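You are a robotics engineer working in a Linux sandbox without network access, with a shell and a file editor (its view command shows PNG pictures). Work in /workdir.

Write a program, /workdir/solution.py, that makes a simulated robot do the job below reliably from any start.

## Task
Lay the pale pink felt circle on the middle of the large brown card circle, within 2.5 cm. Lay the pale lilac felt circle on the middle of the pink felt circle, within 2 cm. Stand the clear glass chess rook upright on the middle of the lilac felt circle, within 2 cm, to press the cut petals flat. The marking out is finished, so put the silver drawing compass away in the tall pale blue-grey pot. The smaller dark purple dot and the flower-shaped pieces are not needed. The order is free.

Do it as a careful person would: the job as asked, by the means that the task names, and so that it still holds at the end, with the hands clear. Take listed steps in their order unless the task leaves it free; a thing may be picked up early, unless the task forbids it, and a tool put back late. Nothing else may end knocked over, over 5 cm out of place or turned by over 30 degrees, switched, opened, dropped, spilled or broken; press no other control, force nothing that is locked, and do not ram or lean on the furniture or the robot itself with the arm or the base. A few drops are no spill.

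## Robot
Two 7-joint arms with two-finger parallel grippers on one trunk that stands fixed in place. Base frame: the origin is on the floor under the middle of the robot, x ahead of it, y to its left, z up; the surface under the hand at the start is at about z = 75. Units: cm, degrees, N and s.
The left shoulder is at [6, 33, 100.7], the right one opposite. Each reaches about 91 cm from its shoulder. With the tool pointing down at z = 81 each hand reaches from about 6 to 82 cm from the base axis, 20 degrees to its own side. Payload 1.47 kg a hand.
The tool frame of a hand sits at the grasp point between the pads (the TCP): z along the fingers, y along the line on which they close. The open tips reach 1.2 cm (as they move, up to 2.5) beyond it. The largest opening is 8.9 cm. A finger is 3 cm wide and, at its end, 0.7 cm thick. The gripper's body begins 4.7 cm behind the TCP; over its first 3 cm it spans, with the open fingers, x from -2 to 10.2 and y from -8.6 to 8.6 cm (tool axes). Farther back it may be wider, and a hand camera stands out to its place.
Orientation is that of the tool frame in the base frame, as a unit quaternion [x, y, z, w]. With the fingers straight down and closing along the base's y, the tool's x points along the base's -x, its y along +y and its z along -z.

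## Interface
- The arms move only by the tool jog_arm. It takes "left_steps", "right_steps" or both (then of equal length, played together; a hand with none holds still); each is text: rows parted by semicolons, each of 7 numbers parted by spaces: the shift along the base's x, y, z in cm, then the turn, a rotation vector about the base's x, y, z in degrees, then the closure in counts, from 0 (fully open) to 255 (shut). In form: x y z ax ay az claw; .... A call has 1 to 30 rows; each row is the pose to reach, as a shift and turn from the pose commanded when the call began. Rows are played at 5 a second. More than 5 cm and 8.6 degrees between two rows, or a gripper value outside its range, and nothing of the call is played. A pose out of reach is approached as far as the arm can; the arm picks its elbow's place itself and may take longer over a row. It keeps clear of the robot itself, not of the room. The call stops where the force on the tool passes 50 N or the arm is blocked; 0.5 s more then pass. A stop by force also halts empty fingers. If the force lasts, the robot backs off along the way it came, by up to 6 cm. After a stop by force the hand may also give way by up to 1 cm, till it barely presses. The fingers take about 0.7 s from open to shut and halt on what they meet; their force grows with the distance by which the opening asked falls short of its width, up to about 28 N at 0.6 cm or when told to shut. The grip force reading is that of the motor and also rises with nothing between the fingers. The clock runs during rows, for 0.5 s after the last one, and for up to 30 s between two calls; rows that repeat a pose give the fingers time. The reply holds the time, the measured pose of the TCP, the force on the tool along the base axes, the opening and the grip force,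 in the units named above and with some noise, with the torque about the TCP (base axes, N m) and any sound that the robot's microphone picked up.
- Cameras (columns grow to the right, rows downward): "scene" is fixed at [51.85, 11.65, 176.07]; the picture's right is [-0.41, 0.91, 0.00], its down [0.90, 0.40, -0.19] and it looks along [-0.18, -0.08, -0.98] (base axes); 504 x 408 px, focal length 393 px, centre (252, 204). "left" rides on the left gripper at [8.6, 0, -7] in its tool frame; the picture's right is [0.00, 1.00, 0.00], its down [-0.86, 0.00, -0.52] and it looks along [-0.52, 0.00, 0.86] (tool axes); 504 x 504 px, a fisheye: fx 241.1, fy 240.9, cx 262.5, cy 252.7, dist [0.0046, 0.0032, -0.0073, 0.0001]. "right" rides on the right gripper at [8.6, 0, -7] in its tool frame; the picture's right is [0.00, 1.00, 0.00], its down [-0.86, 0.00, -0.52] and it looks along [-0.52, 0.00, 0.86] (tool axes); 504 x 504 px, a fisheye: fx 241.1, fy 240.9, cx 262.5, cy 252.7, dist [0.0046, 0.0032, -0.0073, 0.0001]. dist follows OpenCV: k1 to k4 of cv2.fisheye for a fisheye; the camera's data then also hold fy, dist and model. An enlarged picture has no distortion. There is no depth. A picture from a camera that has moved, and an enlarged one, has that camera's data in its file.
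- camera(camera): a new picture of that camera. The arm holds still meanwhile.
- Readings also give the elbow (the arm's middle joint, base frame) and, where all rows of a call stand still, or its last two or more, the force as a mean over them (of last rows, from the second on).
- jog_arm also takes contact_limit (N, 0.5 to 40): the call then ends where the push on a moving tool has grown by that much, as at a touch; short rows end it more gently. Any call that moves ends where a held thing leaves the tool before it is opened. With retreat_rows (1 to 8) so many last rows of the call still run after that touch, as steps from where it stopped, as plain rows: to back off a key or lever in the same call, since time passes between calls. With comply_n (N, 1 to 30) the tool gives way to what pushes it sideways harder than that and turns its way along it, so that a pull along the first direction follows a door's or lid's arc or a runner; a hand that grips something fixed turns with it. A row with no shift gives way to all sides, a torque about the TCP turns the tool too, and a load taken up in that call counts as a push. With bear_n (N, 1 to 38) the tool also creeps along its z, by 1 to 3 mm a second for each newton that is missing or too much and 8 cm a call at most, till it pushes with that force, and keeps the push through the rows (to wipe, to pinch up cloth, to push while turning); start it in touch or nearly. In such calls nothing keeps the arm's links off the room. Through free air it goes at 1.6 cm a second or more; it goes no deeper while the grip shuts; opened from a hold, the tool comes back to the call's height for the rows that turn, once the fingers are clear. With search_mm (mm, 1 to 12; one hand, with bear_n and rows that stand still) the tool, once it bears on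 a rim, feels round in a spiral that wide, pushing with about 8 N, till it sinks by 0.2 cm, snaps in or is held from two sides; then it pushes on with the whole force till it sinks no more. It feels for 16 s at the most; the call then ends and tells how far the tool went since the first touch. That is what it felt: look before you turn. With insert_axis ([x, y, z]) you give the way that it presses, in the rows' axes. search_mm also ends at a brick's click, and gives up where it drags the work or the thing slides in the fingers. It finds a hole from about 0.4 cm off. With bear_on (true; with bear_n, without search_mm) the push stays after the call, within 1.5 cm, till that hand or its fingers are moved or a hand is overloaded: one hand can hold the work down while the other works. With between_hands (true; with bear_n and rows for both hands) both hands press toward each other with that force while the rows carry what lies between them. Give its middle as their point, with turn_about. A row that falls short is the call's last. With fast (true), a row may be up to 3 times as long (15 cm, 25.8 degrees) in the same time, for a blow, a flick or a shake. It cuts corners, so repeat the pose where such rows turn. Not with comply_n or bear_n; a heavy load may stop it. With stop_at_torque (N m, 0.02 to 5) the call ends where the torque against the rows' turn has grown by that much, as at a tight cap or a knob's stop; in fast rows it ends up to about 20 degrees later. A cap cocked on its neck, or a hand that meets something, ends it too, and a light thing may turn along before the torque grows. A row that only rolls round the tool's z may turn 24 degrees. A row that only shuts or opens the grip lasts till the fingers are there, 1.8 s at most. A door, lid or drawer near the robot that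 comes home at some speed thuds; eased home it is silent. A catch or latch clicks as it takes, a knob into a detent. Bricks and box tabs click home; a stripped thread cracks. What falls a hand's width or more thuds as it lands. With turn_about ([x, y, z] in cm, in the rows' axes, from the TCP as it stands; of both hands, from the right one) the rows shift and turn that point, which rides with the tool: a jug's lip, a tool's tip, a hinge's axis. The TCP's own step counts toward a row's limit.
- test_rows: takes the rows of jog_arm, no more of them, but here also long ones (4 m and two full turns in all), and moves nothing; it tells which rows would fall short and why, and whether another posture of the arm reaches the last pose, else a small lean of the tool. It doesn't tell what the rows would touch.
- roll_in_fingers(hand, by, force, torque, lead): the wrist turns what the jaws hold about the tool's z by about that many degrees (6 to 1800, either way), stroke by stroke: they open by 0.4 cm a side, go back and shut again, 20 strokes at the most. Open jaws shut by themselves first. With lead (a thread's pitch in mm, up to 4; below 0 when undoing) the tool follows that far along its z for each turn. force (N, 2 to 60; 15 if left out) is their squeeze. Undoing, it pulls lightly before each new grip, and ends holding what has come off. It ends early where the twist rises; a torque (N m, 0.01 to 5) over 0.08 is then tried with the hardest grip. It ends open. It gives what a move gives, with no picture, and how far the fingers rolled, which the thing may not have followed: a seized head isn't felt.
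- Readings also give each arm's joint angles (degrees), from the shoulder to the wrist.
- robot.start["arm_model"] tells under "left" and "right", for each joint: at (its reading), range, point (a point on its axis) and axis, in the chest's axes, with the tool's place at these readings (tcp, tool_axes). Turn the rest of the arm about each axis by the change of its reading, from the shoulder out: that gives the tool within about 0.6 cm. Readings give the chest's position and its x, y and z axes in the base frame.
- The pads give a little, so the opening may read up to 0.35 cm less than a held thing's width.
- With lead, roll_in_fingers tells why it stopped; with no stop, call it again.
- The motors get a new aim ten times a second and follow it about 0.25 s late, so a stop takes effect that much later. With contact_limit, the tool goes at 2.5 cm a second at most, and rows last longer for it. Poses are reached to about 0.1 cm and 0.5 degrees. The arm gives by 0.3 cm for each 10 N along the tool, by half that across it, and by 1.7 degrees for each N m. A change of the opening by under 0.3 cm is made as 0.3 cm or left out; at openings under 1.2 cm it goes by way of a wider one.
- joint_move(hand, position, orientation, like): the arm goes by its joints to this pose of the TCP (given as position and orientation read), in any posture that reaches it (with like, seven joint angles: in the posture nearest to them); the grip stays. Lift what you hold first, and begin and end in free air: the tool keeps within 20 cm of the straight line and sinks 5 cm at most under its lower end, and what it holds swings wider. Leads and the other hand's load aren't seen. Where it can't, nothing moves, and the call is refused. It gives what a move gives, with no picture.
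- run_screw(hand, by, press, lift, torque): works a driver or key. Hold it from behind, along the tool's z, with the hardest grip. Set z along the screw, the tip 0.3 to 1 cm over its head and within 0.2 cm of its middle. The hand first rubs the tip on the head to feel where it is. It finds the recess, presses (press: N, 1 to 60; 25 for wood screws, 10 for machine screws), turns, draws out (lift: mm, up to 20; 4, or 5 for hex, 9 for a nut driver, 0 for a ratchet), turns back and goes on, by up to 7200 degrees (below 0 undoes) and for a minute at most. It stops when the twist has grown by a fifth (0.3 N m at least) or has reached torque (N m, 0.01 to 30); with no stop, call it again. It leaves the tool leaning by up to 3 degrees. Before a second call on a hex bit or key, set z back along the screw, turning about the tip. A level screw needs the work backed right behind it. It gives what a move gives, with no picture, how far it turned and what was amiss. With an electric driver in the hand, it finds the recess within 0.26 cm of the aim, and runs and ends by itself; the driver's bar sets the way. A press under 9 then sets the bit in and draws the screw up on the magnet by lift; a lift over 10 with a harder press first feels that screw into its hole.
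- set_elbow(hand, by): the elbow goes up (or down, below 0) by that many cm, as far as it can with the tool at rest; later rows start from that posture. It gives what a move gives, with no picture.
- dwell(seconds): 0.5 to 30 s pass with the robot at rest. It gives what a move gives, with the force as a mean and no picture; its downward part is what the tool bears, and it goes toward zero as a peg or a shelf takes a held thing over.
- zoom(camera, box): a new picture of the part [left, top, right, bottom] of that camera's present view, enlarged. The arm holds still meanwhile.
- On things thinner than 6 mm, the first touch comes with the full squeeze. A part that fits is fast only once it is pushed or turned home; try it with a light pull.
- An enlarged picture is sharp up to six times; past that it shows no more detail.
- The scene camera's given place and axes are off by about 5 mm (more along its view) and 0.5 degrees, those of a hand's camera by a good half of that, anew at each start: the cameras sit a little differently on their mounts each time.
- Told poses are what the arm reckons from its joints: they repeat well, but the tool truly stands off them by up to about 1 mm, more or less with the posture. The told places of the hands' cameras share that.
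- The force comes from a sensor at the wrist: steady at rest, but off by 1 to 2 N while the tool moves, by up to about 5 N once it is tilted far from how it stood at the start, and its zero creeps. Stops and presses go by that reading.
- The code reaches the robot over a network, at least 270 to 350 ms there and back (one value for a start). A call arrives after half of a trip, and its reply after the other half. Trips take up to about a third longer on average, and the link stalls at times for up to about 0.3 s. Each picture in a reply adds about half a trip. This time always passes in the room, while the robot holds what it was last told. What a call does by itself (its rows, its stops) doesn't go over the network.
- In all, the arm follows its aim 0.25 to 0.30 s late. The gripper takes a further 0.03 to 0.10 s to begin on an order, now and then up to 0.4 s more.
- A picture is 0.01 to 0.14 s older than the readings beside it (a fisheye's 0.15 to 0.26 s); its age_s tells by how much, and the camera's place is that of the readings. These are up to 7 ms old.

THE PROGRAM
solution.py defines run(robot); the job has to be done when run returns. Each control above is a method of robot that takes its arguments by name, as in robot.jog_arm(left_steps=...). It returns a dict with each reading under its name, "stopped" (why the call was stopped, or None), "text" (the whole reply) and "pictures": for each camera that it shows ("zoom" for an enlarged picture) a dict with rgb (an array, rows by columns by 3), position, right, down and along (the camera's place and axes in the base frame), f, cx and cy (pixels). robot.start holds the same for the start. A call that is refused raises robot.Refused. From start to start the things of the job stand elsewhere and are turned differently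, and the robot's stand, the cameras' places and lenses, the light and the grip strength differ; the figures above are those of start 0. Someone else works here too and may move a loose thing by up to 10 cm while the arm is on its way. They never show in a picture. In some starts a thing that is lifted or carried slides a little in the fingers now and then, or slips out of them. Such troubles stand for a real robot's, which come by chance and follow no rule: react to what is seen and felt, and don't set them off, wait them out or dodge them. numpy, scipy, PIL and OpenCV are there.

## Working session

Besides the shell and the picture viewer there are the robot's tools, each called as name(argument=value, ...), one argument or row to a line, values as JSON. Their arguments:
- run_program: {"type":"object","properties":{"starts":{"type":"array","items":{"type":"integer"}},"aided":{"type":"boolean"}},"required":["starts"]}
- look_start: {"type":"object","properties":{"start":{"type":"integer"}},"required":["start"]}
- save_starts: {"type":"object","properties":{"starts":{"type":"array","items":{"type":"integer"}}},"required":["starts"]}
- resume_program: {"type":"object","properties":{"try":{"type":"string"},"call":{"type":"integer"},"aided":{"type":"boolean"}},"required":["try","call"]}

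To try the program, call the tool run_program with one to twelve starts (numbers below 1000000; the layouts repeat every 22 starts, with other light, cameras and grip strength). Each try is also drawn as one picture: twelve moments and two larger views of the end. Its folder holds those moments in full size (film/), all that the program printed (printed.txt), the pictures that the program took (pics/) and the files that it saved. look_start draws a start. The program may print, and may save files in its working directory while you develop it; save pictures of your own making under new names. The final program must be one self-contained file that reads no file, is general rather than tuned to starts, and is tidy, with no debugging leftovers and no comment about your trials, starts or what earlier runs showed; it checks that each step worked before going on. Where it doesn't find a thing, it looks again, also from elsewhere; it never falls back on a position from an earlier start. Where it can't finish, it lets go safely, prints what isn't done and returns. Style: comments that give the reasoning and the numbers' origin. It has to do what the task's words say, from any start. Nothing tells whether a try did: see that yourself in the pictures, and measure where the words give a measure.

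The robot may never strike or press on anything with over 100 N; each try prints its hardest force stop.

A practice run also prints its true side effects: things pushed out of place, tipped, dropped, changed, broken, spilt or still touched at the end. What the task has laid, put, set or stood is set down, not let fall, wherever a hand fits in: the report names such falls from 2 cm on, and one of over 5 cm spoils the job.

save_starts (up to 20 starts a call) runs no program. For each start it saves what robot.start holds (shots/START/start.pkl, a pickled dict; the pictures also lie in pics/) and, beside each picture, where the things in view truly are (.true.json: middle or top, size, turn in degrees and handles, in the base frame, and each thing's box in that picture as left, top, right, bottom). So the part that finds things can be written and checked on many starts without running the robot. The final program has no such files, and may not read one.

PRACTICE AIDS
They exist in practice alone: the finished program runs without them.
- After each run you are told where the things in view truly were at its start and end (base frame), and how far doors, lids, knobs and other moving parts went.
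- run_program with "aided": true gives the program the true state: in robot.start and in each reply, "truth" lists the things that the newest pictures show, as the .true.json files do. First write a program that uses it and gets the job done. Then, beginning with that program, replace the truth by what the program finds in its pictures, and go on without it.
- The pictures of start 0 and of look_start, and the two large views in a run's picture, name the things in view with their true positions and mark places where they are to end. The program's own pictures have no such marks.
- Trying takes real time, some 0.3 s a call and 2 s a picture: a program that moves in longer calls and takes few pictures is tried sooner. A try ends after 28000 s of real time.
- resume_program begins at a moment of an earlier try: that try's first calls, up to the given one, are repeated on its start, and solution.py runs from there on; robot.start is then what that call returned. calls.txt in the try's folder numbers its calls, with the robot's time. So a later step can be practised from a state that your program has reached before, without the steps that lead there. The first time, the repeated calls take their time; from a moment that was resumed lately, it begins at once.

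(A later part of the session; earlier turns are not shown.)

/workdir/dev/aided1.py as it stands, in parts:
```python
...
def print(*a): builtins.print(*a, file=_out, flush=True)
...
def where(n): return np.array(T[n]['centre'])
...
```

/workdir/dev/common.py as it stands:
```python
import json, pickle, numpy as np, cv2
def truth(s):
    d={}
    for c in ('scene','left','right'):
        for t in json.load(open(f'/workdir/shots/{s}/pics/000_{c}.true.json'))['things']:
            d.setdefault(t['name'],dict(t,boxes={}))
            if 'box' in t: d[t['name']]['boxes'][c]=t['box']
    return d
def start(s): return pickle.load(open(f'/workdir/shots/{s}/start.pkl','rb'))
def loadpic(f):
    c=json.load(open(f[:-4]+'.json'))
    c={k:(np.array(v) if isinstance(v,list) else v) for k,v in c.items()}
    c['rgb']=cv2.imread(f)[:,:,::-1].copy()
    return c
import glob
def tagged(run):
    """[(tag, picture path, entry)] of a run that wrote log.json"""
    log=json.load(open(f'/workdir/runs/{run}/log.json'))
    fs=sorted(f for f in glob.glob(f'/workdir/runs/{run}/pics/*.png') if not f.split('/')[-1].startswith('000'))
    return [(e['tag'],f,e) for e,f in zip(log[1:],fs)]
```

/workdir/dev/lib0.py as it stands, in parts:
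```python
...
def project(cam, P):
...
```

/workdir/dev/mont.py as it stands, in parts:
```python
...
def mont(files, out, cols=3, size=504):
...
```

View /workdir/view/m.png

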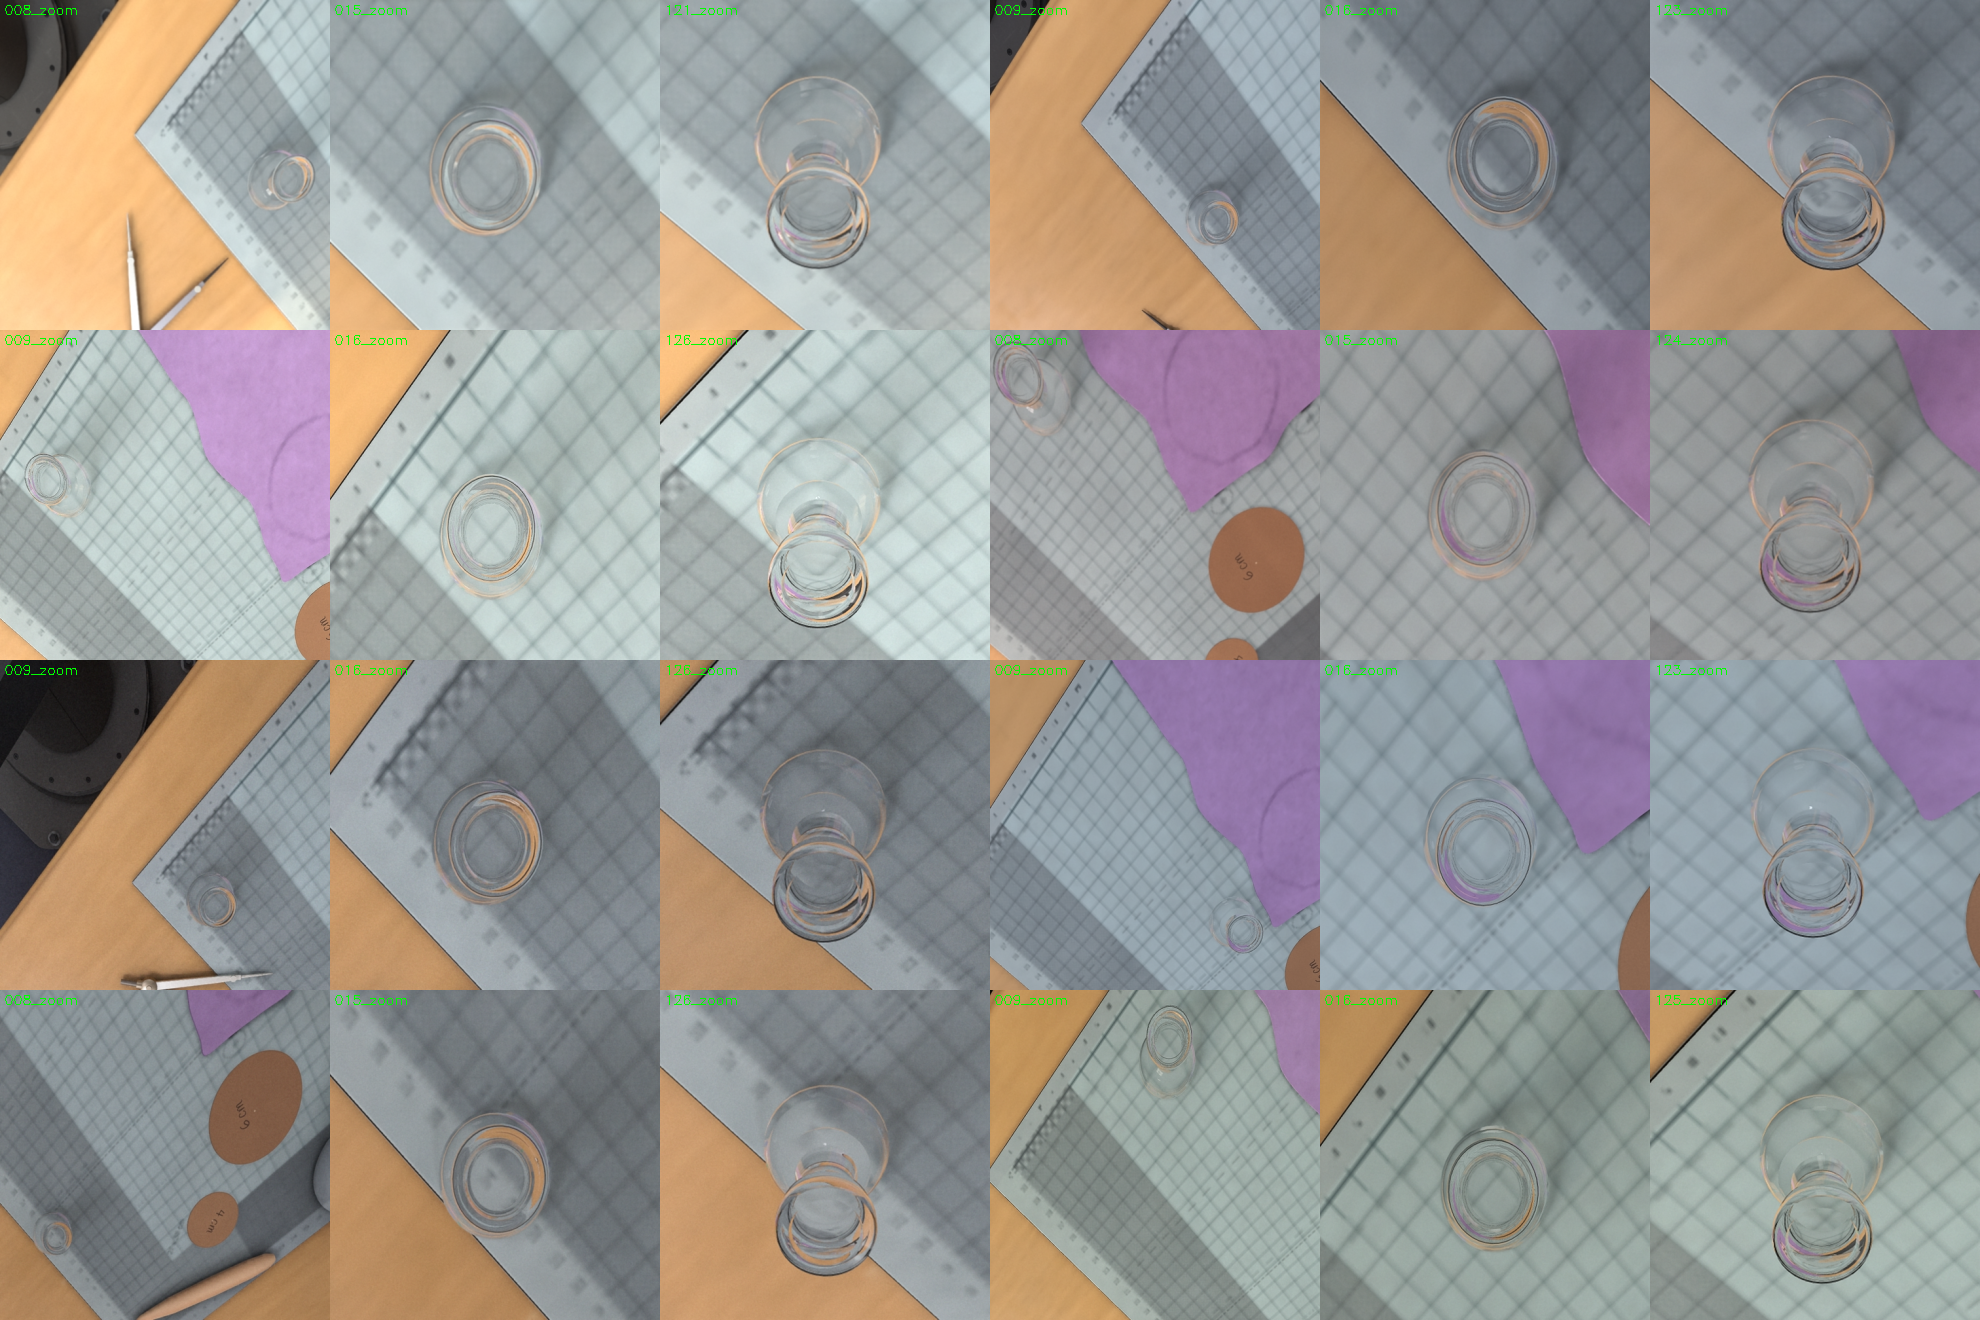

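```bash
cd /workdir; cat > dev/p0.py <<'E'
import math, numpy as np, cv2
from scipy.signal import fftconvolve
from lib0 import project
TABLE=75.0
class Plan:
    def __init__(s, pic, centre, half, z, res):
        s.res=res; n=int(half*res); s.origin=np.array(centre[:2],float)-n/res
        a=np.arange(2*n+1)/res
        P=np.stack([*np.meshgrid(s.origin[0]+a,s.origin[1]+a),np.full((2*n+1,)*2,z)],-1)
        uv=project(pic,P).astype(np.float32)
        h,w=pic['rgb'].shape[:2]
        s.rgb=cv2.remap(pic['rgb'].astype(np.float32),uv[...,0],uv[...,1],cv2.INTER_CUBIC,borderMode=cv2.BORDER_REPLICATE).clip(0,255)
        s.seen=(uv[...,0]>1)&(uv[...,0]<w-2)&(uv[...,1]>1)&(uv[...,1]<h-2)&((P-pic['position'])@pic['along']>0)
    def xy(s,i,j): return s.origin+np.array([j,i])/s.res
    def peak(s,score):
        i,j=np.unravel_index(np.argmax(score),score.shape); return s.xy(i,j),float(score[i,j])
def blur(a,s): return cv2.GaussianBlur(a,(0,0),s)
def grain(plan, s1=0.6, s2=1.0, hp=2.0, floor=2.0):
    g=np.log(plan.rgb+10)
    g=np.dstack([g.mean(2),2*(g[...,0]-g[...,2])*0.7,2*(g[...,1]-(g[...,0]+g[...,2])/2)*0.7])
    g=blur(g,s1)-(blur(g,hp) if hp else 0)
    d=cv2.Sobel(g,cv2.CV_32F,1,0)+1j*cv2.Sobel(g,cv2.CV_32F,0,1)
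    t=(d*d).sum(2); e=blur((abs(d)**2).sum(2),s2)
    t=blur(t.real,s2)+1j*blur(t.imag,s2)
    return t/(e+floor*np.median(e[plan.seen]))*plan.seen
def ring(t,res,r0,r1):
    n=int(r1*res)+2; y,x=np.mgrid[-n:n+1,-n:n+1]/res; r=np.hypot(x,y)
    w=np.clip((r-r0)*res+.5,0,1)*np.clip((r1-r)*res+.5,0,1)
    return fftconvolve(t,w/w.sum()*np.exp(-2j*np.arctan2(y,x)),'same').real
E
cat > dev/t2.py <<'E'
import sys; sys.path.insert(0,'dev')
from common import *; from mont import mont
from p0 import *
RUNS=['010_start3','010_start8','010_start20']+[f'011_start{s}' for s in (1,7,9,14,17)]
# radial profile of ring score against height, at the true axis
acc=np.zeros((14,18)); n=0
for run in RUNS:
    for t,f,e in tagged(run):
        if t in('rook_hover',) and 'glass chess rook' in e['truth']:
            pic=loadpic(f); c=np.array(e['truth']['glass chess rook']['centre'])
            # camera bias from best joint fit
            A=Plan(pic,c,3,80.1,30);B=Plan(pic,c,3,75.6,30)
            xy,s=A.peak(ring(grain(A),30,.9,1.05)+ring(grain(B),30,1.35,1.5))
            print(run,np.round(xy-c[:2],2),round(s,2))
            for i,z in enumerate(np.arange(75.3,80.6,.4)):
                P=Plan(pic,xy,2,z,30); g=grain(P)
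                for j,r in enumerate(np.arange(.3,1.7,.08)):
                    acc[i,j]+=ring(g,30,r-.04,r+.04)[60,60]
            n+=1
np.set_printoptions(linewidth=200)
print('    ',(np.arange(.3,1.7,.08)*100).astype(int))
for i,z in enumerate(np.arange(75.3,80.6,.4)): print('%.1f'%z,(acc[i]/n*100).astype(int))
E
python3 dev/t2.py
```

```text
010_start3 [-0.5   0.23] 1.4
010_start8 [-0.13  0.6 ] 1.39
010_start20 [ 0.03 -0.3 ] 1.29
011_start1 [-0.23  0.07] 1.34
011_start7 [-0.17  0.17] 1.3
011_start9 [-0.23  0.2 ] 1.27
011_start14 [-0.1   0.13] 1.38
011_start14 [-0.23  0.  ] 1.22
011_start14 [-0.2  0. ] 1.23
011_start17 [0.17 0.  ] 1.29
     [ 30  38  46  54  62  70  78  86  94 102 110 118 126 134 142 150 158 166]
75.3 [10  6  0 -1  0  0  0  0  1  5 10 16 29 39 41 30 20 14]
75.7 [ 0  9 14  9  1 -2 -1  0  2  4  6 11 15 26 43 50 40 22]
76.1 [ 2  1  3  8 12  9  4  3  3  2  1  1 10 23 33 48 50 32]
76.5 [-4 -5 -2  2 10 17 17  8  1 -1 -2  2 12 27 34 32 27 22]
76.9 [-3  0  0  2  4  6 11 14  8  0  1  8 17 23 21 15 12 11]
77.3 [ 3  2  3  5  8  6  3  0  6 13 12 11 12 12  9  8  8  9]
77.7 [11 11  6  3  8 12  8 -2 -3  3 12 14 10  8  8 10 10 10]
78.1 [-3  4 11 16 13  8  9  5  2  2  2  6 13 15 14 14 14 13]
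78.5 [ 3  3  6 12 18 20 17 12 10  9 11 13 15 18 19 17 15 15]
78.9 [12 11 15 22 28 29 27 29 28 27 26 23 17 15 15 17 20 19]
79.3 [ 5 13 22 31 37 48 58 59 49 39 29 24 23 22 20 18 17 17]
79.7 [ 6 10 16 29 50 66 69 69 64 58 47 38 30 24 20 15  8  2]
80.1 [ 9 17 25 32 39 44 59 67 79 84 76 52 30 13  2 -1 -1 -3]
80.5 [13 14 14 17 28 48 54 60 73 80 67 41 17  5  0 -2 -3 -4]
```

```bash
cd /workdir; cat > dev/t2.py <<'E'
import sys; sys.path.insert(0,'dev')
from common import *; from mont import mont
from p0 import *
import time
RUNS=['010_start3','010_start8','010_start20']+[f'011_start{s}' for s in (1,7,9,14,17)]
def centre_of(pic,z):
    d=pic['along']+pic['right']*(252-pic['cx'])/pic['f']+pic['down']*(252-pic['cy'])/pic['f']
    return pic['position']+d*(z-pic['position'][2])/d[2]
data=[]
for run in RUNS:
    for t,f,e in tagged(run):
        if t in('rook_tile','rook_near','rook_hover','rook_set','compass_tile','compass_hover','pot'):
            r=e['truth'].get('glass chess rook')
            data.append((run,t,loadpic(f),None if r is None else np.array(r['centre'][:2])))
def test(res,verbose=False,**kw):
    out={}
    for run,t,pic,c in data:
        m=centre_of(pic,77); half=14 if 'tile' in t else 7
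        A=Plan(pic,m,half,80.0,res);B=Plan(pic,m,half,75.6,res)
        a=grain(A,**kw); b=grain(B,**kw)
        s1,s2,s3=ring(a,res,.92,1.1),ring(a,res,.68,.92),ring(b,res,1.38,1.54)
        S=s1+s2+s3
        yy,xx=np.mgrid[:S.shape[0],:S.shape[1]]/res
        near=np.zeros(S.shape,bool) if c is None else np.hypot(xx+A.origin[0]-c[0],yy+A.origin[1]-c[1])<1
        far=np.ones(S.shape,bool) if c is None else np.hypot(xx+A.origin[0]-c[0],yy+A.origin[1]-c[1])>2.5
        fp=S[far].max(); tp=None
        if near.any() and t.startswith('rook'):
            k=np.argmax(np.where(near,S,-9)); tp=S.flat[k]
            out.setdefault(t,[]).append(tp)
            if verbose: print(run,t,'%.2f (%.2f %.2f %.2f) false %.2f'%(tp,s1.flat[k],s2.flat[k],s3.flat[k],fp))
        out.setdefault('false',[]).append(fp)
    print(res,kw,{k:np.round(sorted(v)[:4] if k!='false' else sorted(v)[-4:],2).tolist() for k,v in out.items()})
test(20,True)
test(20,hp=0)
test(20,hp=1.2)
test(20,floor=5)
test(20,floor=1)
test(25)
E
time python3 dev/t2.py
```

```text
010_start3 rook_tile 2.19 (0.84 0.75 0.61) false 0.83
010_start3 rook_tile 2.21 (0.79 0.74 0.68) false 0.75
010_start3 rook_near 2.49 (0.87 0.77 0.85) false 0.40
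010_start3 rook_hover 1.98 (0.83 0.63 0.51) false 0.56
010_start8 rook_tile 2.39 (0.86 0.79 0.74) false 0.64
010_start8 rook_tile 2.05 (0.81 0.73 0.51) false 0.55
010_start8 rook_near 2.31 (0.74 0.74 0.83) false 0.47
010_start8 rook_hover 1.99 (0.82 0.65 0.52) false 0.53
010_start8 rook_set 2.10 (0.83 0.70 0.57) false 0.92
010_start20 rook_tile 1.69 (0.67 0.60 0.42) false 0.69
010_start20 rook_tile 1.89 (0.78 0.67 0.44) false 0.70
010_start20 rook_near 1.76 (0.57 0.53 0.66) false 0.46
010_start20 rook_hover 1.65 (0.69 0.52 0.44) false 0.68
011_start1 rook_tile 1.83 (0.79 0.67 0.37) false 0.72
011_start1 rook_tile 1.12 (0.38 0.39 0.35) false 0.75
011_start1 rook_near 2.02 (0.65 0.63 0.74) false 0.47
011_start1 rook_hover 1.84 (0.77 0.56 0.50) false 0.47
011_start1 rook_set 2.21 (0.86 0.75 0.59) false 0.60
011_start7 rook_tile 2.01 (0.78 0.70 0.53) false 0.57
011_start7 rook_tile 0.26 (0.00 -0.00 0.26) false 0.58
011_start7 rook_near 2.32 (0.78 0.75 0.79) false 0.51
011_start7 rook_hover 1.88 (0.79 0.65 0.44) false 0.68
011_start7 rook_set 2.11 (0.87 0.72 0.51) false 0.63
011_start9 rook_tile 1.83 (0.77 0.64 0.42) false 0.79
011_start9 rook_tile 2.14 (0.76 0.71 0.67) false 0.69
011_start9 rook_near 1.87 (0.56 0.63 0.69) false 0.51
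011_start9 rook_hover 1.74 (0.73 0.56 0.45) false 0.51
011_start9 rook_set 2.18 (0.83 0.75 0.60) false 0.32
011_start14 rook_tile 1.89 (0.73 0.63 0.53) false 0.66
011_start14 rook_tile 2.02 (0.78 0.67 0.57) false 0.61
011_start14 rook_near 2.41 (0.81 0.76 0.84) false 0.53
011_start14 rook_hover 2.10 (0.84 0.73 0.53) false 0.50
011_start14 rook_hover 1.78 (0.78 0.55 0.45) false 0.78
011_start14 rook_hover 1.78 (0.78 0.55 0.45) false 0.82
011_start17 rook_tile 1.90 (0.74 0.68 0.47) false 0.49
011_start17 rook_tile 0.31 (0.00 -0.00 0.31) false 0.42
011_start17 rook_near 1.99 (0.65 0.65 0.68) false 0.45
011_start17 rook_hover 1.70 (0.72 0.54 0.44) false 0.79
011_start17 rook_set 2.02 (0.82 0.69 0.50) false 0.87
20 {} {'rook_tile': [0.26, 0.31, 1.12, 1.69], 'false': [0.9, 0.92, 0.93, 0.95], 'rook_near': [1.76, 1.87, 1.99, 2.02], 'rook_hover': [1.65, 1.7, 1.74, 1.78], 'rook_set': [2.02, 2.1, 2.11, 2.18]}
20 {'hp': 0} {'rook_tile': [0.27, 0.29, 1.13, 1.6], 'false': [0.96, 0.99, 1.01, 1.13], 'rook_near': [1.73, 1.8, 1.88, 1.93], 'rook_hover': [1.54, 1.64, 1.65, 1.67], 'rook_set': [1.98, 2.05, 2.09, 2.1]}
20 {'hp': 1.2} {'rook_tile': [0.25, 0.33, 1.08, 1.75], 'false': [0.85, 0.86, 0.88, 0.9], 'rook_near': [1.79, 1.88, 1.98, 2.08], 'rook_hover': [1.72, 1.77, 1.79, 1.82], 'rook_set': [2.01, 2.07, 2.11, 2.17]}
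20 {'floor': 5} {'rook_tile': [0.2, 0.25, 1.01, 1.41], 'false': [0.85, 0.87, 0.89, 0.92], 'rook_near': [1.47, 1.61, 1.66, 1.67], 'rook_hover': [1.41, 1.46, 1.52, 1.58], 'rook_set': [1.94, 1.99, 2.05, 2.14]}
20 {'floor': 1} {'rook_tile': [0.29, 0.34, 1.17, 1.82], 'false': [0.95, 0.96, 0.97, 0.98], 'rook_near': [1.92, 1.99, 2.13, 2.2], 'rook_hover': [1.78, 1.83, 1.85, 1.87], 'rook_set': [2.05, 2.12, 2.16, 2.2]}
25 {} {'rook_tile': [0.26, 0.35, 1.09, 1.82], 'false': [0.85, 0.85, 0.87, 0.92], 'rook_near': [2.03, 2.14, 2.16, 2.29], 'rook_hover': [1.86, 1.86, 1.87, 1.87], 'rook_set': [2.08, 2.1, 2.16, 2.23]}
real	1m26.216s
user	1m15.043s
sys	0m6.834s
```

```bash
cd /workdir; cat > dev/t3.py <<'E'
import sys; sys.path.insert(0,'dev')
from common import *; from p0 import *
RUNS=['010_start3','010_start8','010_start20']+[f'011_start{s}' for s in (1,7,9,14,17)]
data=[]
for s in range(22):
    T=truth(s); st=start(s)
    for c in ('scene','left','right'): data.append((f's{s}',c,st['pictures'][c],{k:v for k,v in T.items() if c in v['boxes']}))
for run in RUNS:
    for t,f,e in tagged(run):
        if t in('survey','scene','felt_hover','felt_patted'): data.append((run,t,loadpic(f),e['truth']))
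print(sorted({k for d in data for k in d[3]}))
print([np.round(start(s)['pictures']['scene']['position']).tolist() for s in range(22)])
stats={}
for run,t,pic,T in data:
    P=Plan(pic,(50,-5),35,75.1,2)
    g=np.log(P.rgb+10); r,gg,b=g[...,0],g[...,1],g[...,2]
    m=P.seen&(r-b>0.35)&(gg-b>0.15)&(r>gg)&(gg>np.log(70))
    ref=np.median(g[m],0)
    stats.setdefault('table',[]).append([ref[0]-ref[1],ref[2]-ref[1],ref[1]])
    for k,v in T.items():
        if 'circle' in k or 'dot' in k or 'flower' in k:
            c=v['centre']
            if 'pink' in k and 'lilac felt circle' in T and np.hypot(*(np.array(T['lilac felt circle']['centre'][:2])-c[:2]))<2: continue
            if 'large' in k: c=np.array(c)+[5,0,0]
            Q=Plan(pic,c,1.2,75.1,4)
            if not Q.seen.all(): continue
            q=np.log(Q.rgb+10).reshape(-1,3)
            if q.std(0).max()>0.15: continue
            d=np.median(q,0)-ref
            stats.setdefault(k,[]).append([d[0]-d[1],d[2]-d[1],d[1]])
for k,v in stats.items():
    v=np.array(v); print(k,len(v)); print(np.round(np.percentile(v,[0,3,10,50,90,97,100],axis=0).T,2))
E
time python3 dev/t3.py
```

```text
['blue felt offcut', 'button', 'button dish', 'chalk pencil', 'compass leg', 'coral felt flower', 'cordless glue gun', 'cutting mat', 'dark felt leaf', 'doll ear', 'doll leg', 'drawing compass', 'glass chess rook', 'glue gun switch', 'glue gun trigger', 'glue stick', 'large card circle', 'light felt leaf', 'lilac felt circle', 'lilac felt sheet', 'medium card circle', 'near doll arm', 'needle bar', 'pencil pot', 'pink felt circle', 'pink felt flower', 'pink felt sheet', 'purple felt offcut', 'rolled felt strip', 'short pencil', 'small card circle', 'small purple felt dot', 'small white felt dot', 'wooden stuffing stick']
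[[52.0, 12.0, 176.0], [46.0, 9.0, 178.0], [28.0, 4.0, 179.0], [68.0, -0.0, 175.0], [28.0, 8.0, 177.0], [64.0, 25.0, 174.0], [45.0, 4.0, 177.0], [60.0, -14.0, 177.0], [66.0, 22.0, 174.0], [58.0, 4.0, 179.0], [69.0, 3.0, 174.0], [12.0, -18.0, 172.0], [59.0, 7.0, 212.0], [56.0, -11.0, 213.0], [64.0, 35.0, 173.0], [73.0, 5.0, 172.0], [68.0, 17.0, 173.0], [39.0, 17.0, 179.0], [72.0, 29.0, 172.0], [29.0, 8.0, 178.0], [19.0, -7.0, 176.0], [13.0, -20.0, 172.0]]
table 123
[[ 0.19  0.22  0.23  0.26  0.3   0.32  0.35]
 [-0.44 -0.41 -0.4  -0.35 -0.32 -0.31 -0.28]
 [ 4.85  4.92  5.03  5.15  5.3   5.34  5.37]]
pink felt circle 111
[[-0.2  -0.17 -0.11 -0.01  0.01  0.02  0.03]
 [ 0.36  0.39  0.43  0.47  0.48  0.49  0.5 ]
 [-0.01  0.02  0.07  0.14  0.18  0.21  0.3 ]]
large card circle 119
[[-0.22  0.    0.01  0.02  0.04  0.05  0.08]
 [ 0.05  0.07  0.08  0.11  0.13  0.14  0.32]
 [-0.37 -0.34 -0.31 -0.23 -0.12 -0.09 -0.01]]
lilac felt circle 117
[[-0.08 -0.07 -0.07 -0.06 -0.04 -0.03 -0.01]
 [ 0.51  0.58  0.61  0.64  0.66  0.67  0.68]
 [-0.21 -0.14 -0.1  -0.04  0.01  0.03  0.06]]
small white felt dot 109
[[-0.33 -0.3  -0.29 -0.24 -0.23 -0.22 -0.21]
 [ 0.28  0.29  0.3   0.33  0.39  0.41  0.42]
 [ 0.21  0.24  0.27  0.39  0.44  0.47  0.48]]
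small purple felt dot 75
[[-0.03 -0.02 -0.01 -0.01  0.04  0.06  0.09]
 [ 0.19  0.93  0.96  1.    1.02  1.03  1.03]
 [-1.34 -0.66 -0.64 -0.58 -0.53 -0.51 -0.47]]
coral felt flower 103
[[-0.09  0.03  0.11  0.28  0.32  0.34  0.35]
 [ 0.11  0.12  0.13  0.15  0.18  0.2   0.28]
 [-1.36 -0.25 -0.19 -0.12 -0.07 -0.02  0.  ]]
pink felt flower 59
[[-0.24  0.19  0.31  0.44  0.45  0.46  0.46]
 [ 0.36  0.64  0.77  0.83  0.85  0.86  0.86]
 [-0.41 -0.4  -0.39 -0.33 -0.25 -0.14 -0.05]]
medium card circle 32
[[ 0.03  0.03  0.03  0.04  0.05  0.06  0.1 ]
 [ 0.03  0.04  0.05  0.09  0.11  0.11  0.12]
 [-0.45 -0.44 -0.4  -0.35 -0.29 -0.21 -0.2 ]]
small card circle 14
[[ 0.01  0.01  0.01  0.02  0.04  0.04  0.05]
 [ 0.06  0.06  0.06  0.09  0.11  0.11  0.11]
 [-0.35 -0.34 -0.33 -0.28 -0.26 -0.21 -0.18]]
real	0m4.037s
user	0m2.953s
sys	0m0.292s
```

```bash
cd /workdir; cat > dev/t1.py <<'E'
import sys; sys.path.insert(0,'dev')
from common import *; from mont import mont
from p0 import *
fs=[]
for run in ['010_start3','010_start8','010_start20']+[f'011_start{s}' for s in (1,7,9,14,17)]:
    T=tagged(run)
    d={}
    for t,f,e in T: d.setdefault(t,(f,e))
    c=d['compass_hover'][1]['truth']['drawing compass']['centre']
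    for t in ('survey','compass_tile','compass_hover'):
        f,e=d[t]; fs.append(Plan(loadpic(f),c,9,75.4,18).rgb[:,:,::-1].astype(np.uint8))
mont(fs,'view/m.png',6,320)
E
python3 dev/t1.py
```

```text
(no output)
```

View /workdir/view/m.png

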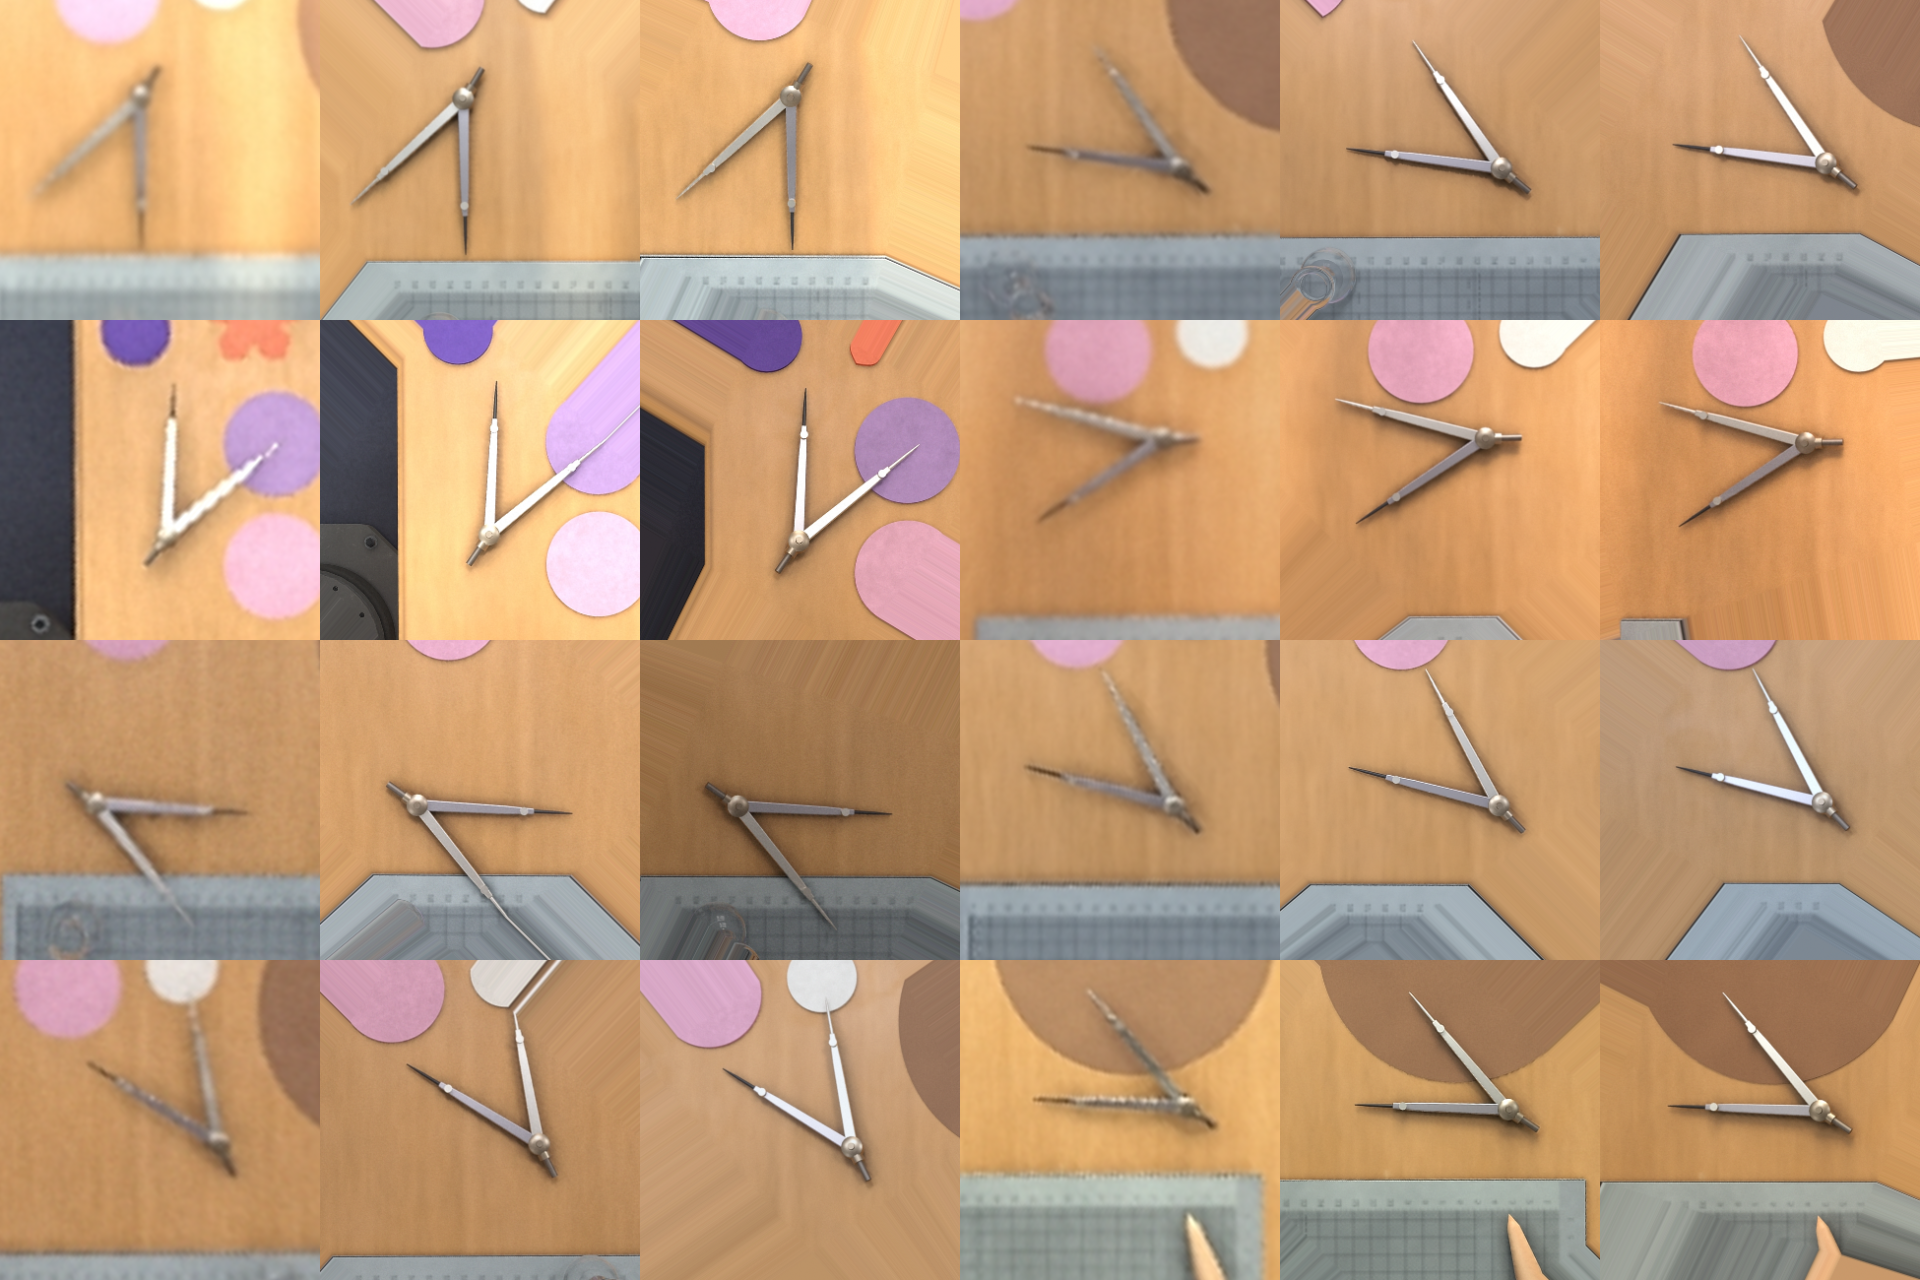

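```bash
cd /workdir; cat > dev/t4.py <<'E'
import sys; sys.path.insert(0,'dev')
from common import *; from p0 import *
st=start(0); m=st['arm_model']['right']
print(m)
for s in range(22):
    T=truth(s); g=lambda n:np.array(T[n]['centre'][:2]) if n in T else np.full(2,np.nan)
    y=np.radians(T['drawing compass']['yaw']); piv=g('drawing compass')+3.5*np.array([np.cos(y),np.sin(y)])
    head=T['drawing compass']['yaw']+29.3
    rel=(head+180-np.degrees(np.arctan2(piv[1]-33,piv[0]-6)))%360
    print(s,'card',g('large card circle'),'rook',g('glass chess rook'),'pot',g('pencil pot'),'piv',piv.round(1),'rel %.0f'%rel,'rook-piv %.1f rook-pot %.1f'%(np.linalg.norm(piv-g('glass chess rook')),np.linalg.norm(g('pencil pot')-g('glass chess rook'))), [n[:4] for n in ('large card circle','pink felt circle','lilac felt circle','drawing compass','glass chess rook','pencil pot') if n not in T or 'scene' not in T[n]['boxes']])
E
python3 dev/t4.py; python3 - <<'E'
import sys; sys.path.insert(0,'/workdir/dev')
from common import *; from mont import mont
T=tagged('011_start1'); print([ (t,f) for t,f,e in T[-2:]])
mont([f for t,f,e in T[-2:]]+['/workdir/shots/12/pics/000_scene.png'],'/workdir/view/m.png',3,504)
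E
```

```text
{'at': [72.2, -15.8, -40.53, 113.07, -10.33, 79.3, -145.3], 'range': [[-175.0, 175.0], [-116.0, 118.0], [-175.0, 175.0], [-3.0, 181.0], [-175.0, 175.0], [-95.0, 178.0], [-175.0, 175.0]], 'point': [[6.0, -33.0, 0.0], [6.0, -33.0, 0.0], [3.56, -40.6, 28.19], [7.98, -37.98, 29.28], [37.61, -19.16, 30.38], [37.61, -19.16, 30.38], [43.84, -14.83, 20.67]], 'axis': [[0.0, 0.0, 1.0], [-0.9521, 0.3057, 0.0], [-0.0833, -0.2593, 0.9622], [-0.5325, 0.8277, 0.177], [0.8076, 0.5595, -0.1866], [-0.5693, 0.8221, 0.0008], [-0.0013, 0.0001, -1.0]], 'slides': [False, False, False, False, False, False, False], 'tcp': [43.82, -14.83, 5.69], 'tool_axes': [[-1.0, 0.0, 0.0013], [0.0, 1.0, 0.0001], [-0.0013, 0.0001, -1.0]]}
0 card [ 54. -11.] rook [31.6  9.1] pot [57.9 21.5] piv [32.8 -6.4] rel 268 rook-piv 15.6 rook-pot 29.1 []
1 card [ 59. -11.] rook [40.9 16. ] pot [69. 21.] piv [43.7 -7.3] rel 217 rook-piv 23.5 rook-pot 28.5 []
2 card [49. -6.] rook [31.  10.5] pot [59. 26.] piv [23.1  3.8] rel 341 rook-piv 10.4 rook-pot 32.0 []
3 card [59. -6.] rook [40.5 12.1] pot [69. 26.] piv [42.  -1.5] rel 157 rook-piv 13.7 rook-pot 31.7 []
4 card [ 54. -11.] rook [37.  11.5] pot [64. 21.] piv [27.4 -6.9] rel 353 rook-piv 20.8 rook-pot 28.6 []
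5 card [59. -6.] rook [41.8 16. ] pot [69. 26.] piv [36.7 -1.2] rel 167 rook-piv 17.9 rook-pot 29.0 []
6 card [ 54. -16.] rook [45.1 -0.3] pot [64. 16.] piv [30.6 -4.8] rel 33 rook-piv 15.2 rook-pot 25.0 []
7 card [ 54. -21.] rook [32.2 -4.4] pot [64.4 19.2] piv [ 33.3 -11.4] rel 85 rook-piv 7.1 rook-pot 39.9 []
8 card [ 64. -11.] rook [46.7  4.8] pot [74. 21.] piv [56.4 -1. ] rel 245 rook-piv 11.3 rook-pot 31.7 []
9 card [59. -6.] rook [48.2 21.4] pot [69.3 31. ] piv [45.5  3.3] rel 254 rook-piv 18.3 rook-pot 23.2 []
10 card [ 59. -16.] rook [51.   8.3] pot [69. 16.] piv [ 30.8 -20.1] rel 171 rook-piv 34.9 rook-pot 19.6 []
11 card [ 54. -16.] rook [40.9  5.1] pot [64. 16.] piv [27.7 -9.6] rel 122 rook-piv 19.8 rook-pot 25.5 []
12 card [ 59. -16.] rook [49.3  8.4] pot [69. 16.] piv [30.5 -9.7] rel 14 rook-piv 26.1 rook-pot 21.1 []
13 card [ 59. -16.] rook [35.   3.5] pot [69. 16.] piv [ 39.6 -10.5] rel 208 rook-piv 14.8 rook-pot 36.2 []
14 card [69. -6.] rook [61.2  9.2] pot [73.7 28.6] piv [58.2  1.5] rel 266 rook-piv 8.2 rook-pot 23.1 []
15 card [ 59. -16.] rook [44.1  4.6] pot [69. 16.] piv [45.2 -7.5] rel 268 rook-piv 12.2 rook-pot 27.4 []
16 card [54. -6.] rook [35.7 15.2] pot [64. 26.] piv [35.2  2.5] rel 86 rook-piv 12.7 rook-pot 30.3 []
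17 card [49. -6.] rook [27.2 19.6] pot [59. 26.] piv [51.8  3.9] rel 238 rook-piv 29.2 rook-pot 32.4 []
18 card [64. -6.] rook [51.  17.2] pot [74. 26.] piv [46.3 -1.9] rel 95 rook-piv 19.6 rook-pot 24.6 []
19 card [54. -6.] rook [34.9 19.1] pot [64. 26.] piv [38.6 -2.5] rel 248 rook-piv 22.0 rook-pot 29.9 []
20 card [ 59. -16.] rook [37.  7.] pot [69. 16.] piv [ 33.6 -19.2] rel 358 rook-piv 26.4 rook-pot 33.2 []
21 card [ 54. -21.] rook [39.1  5.7] pot [64. 11.] piv [ 25.4 -15.4] rel 18 rook-piv 25.1 rook-pot 25.5 []
[('room', '/workdir/runs/011_start1/pics/146_left.png'), ('scene', '/workdir/runs/011_start1/pics/147_scene.png')]
```

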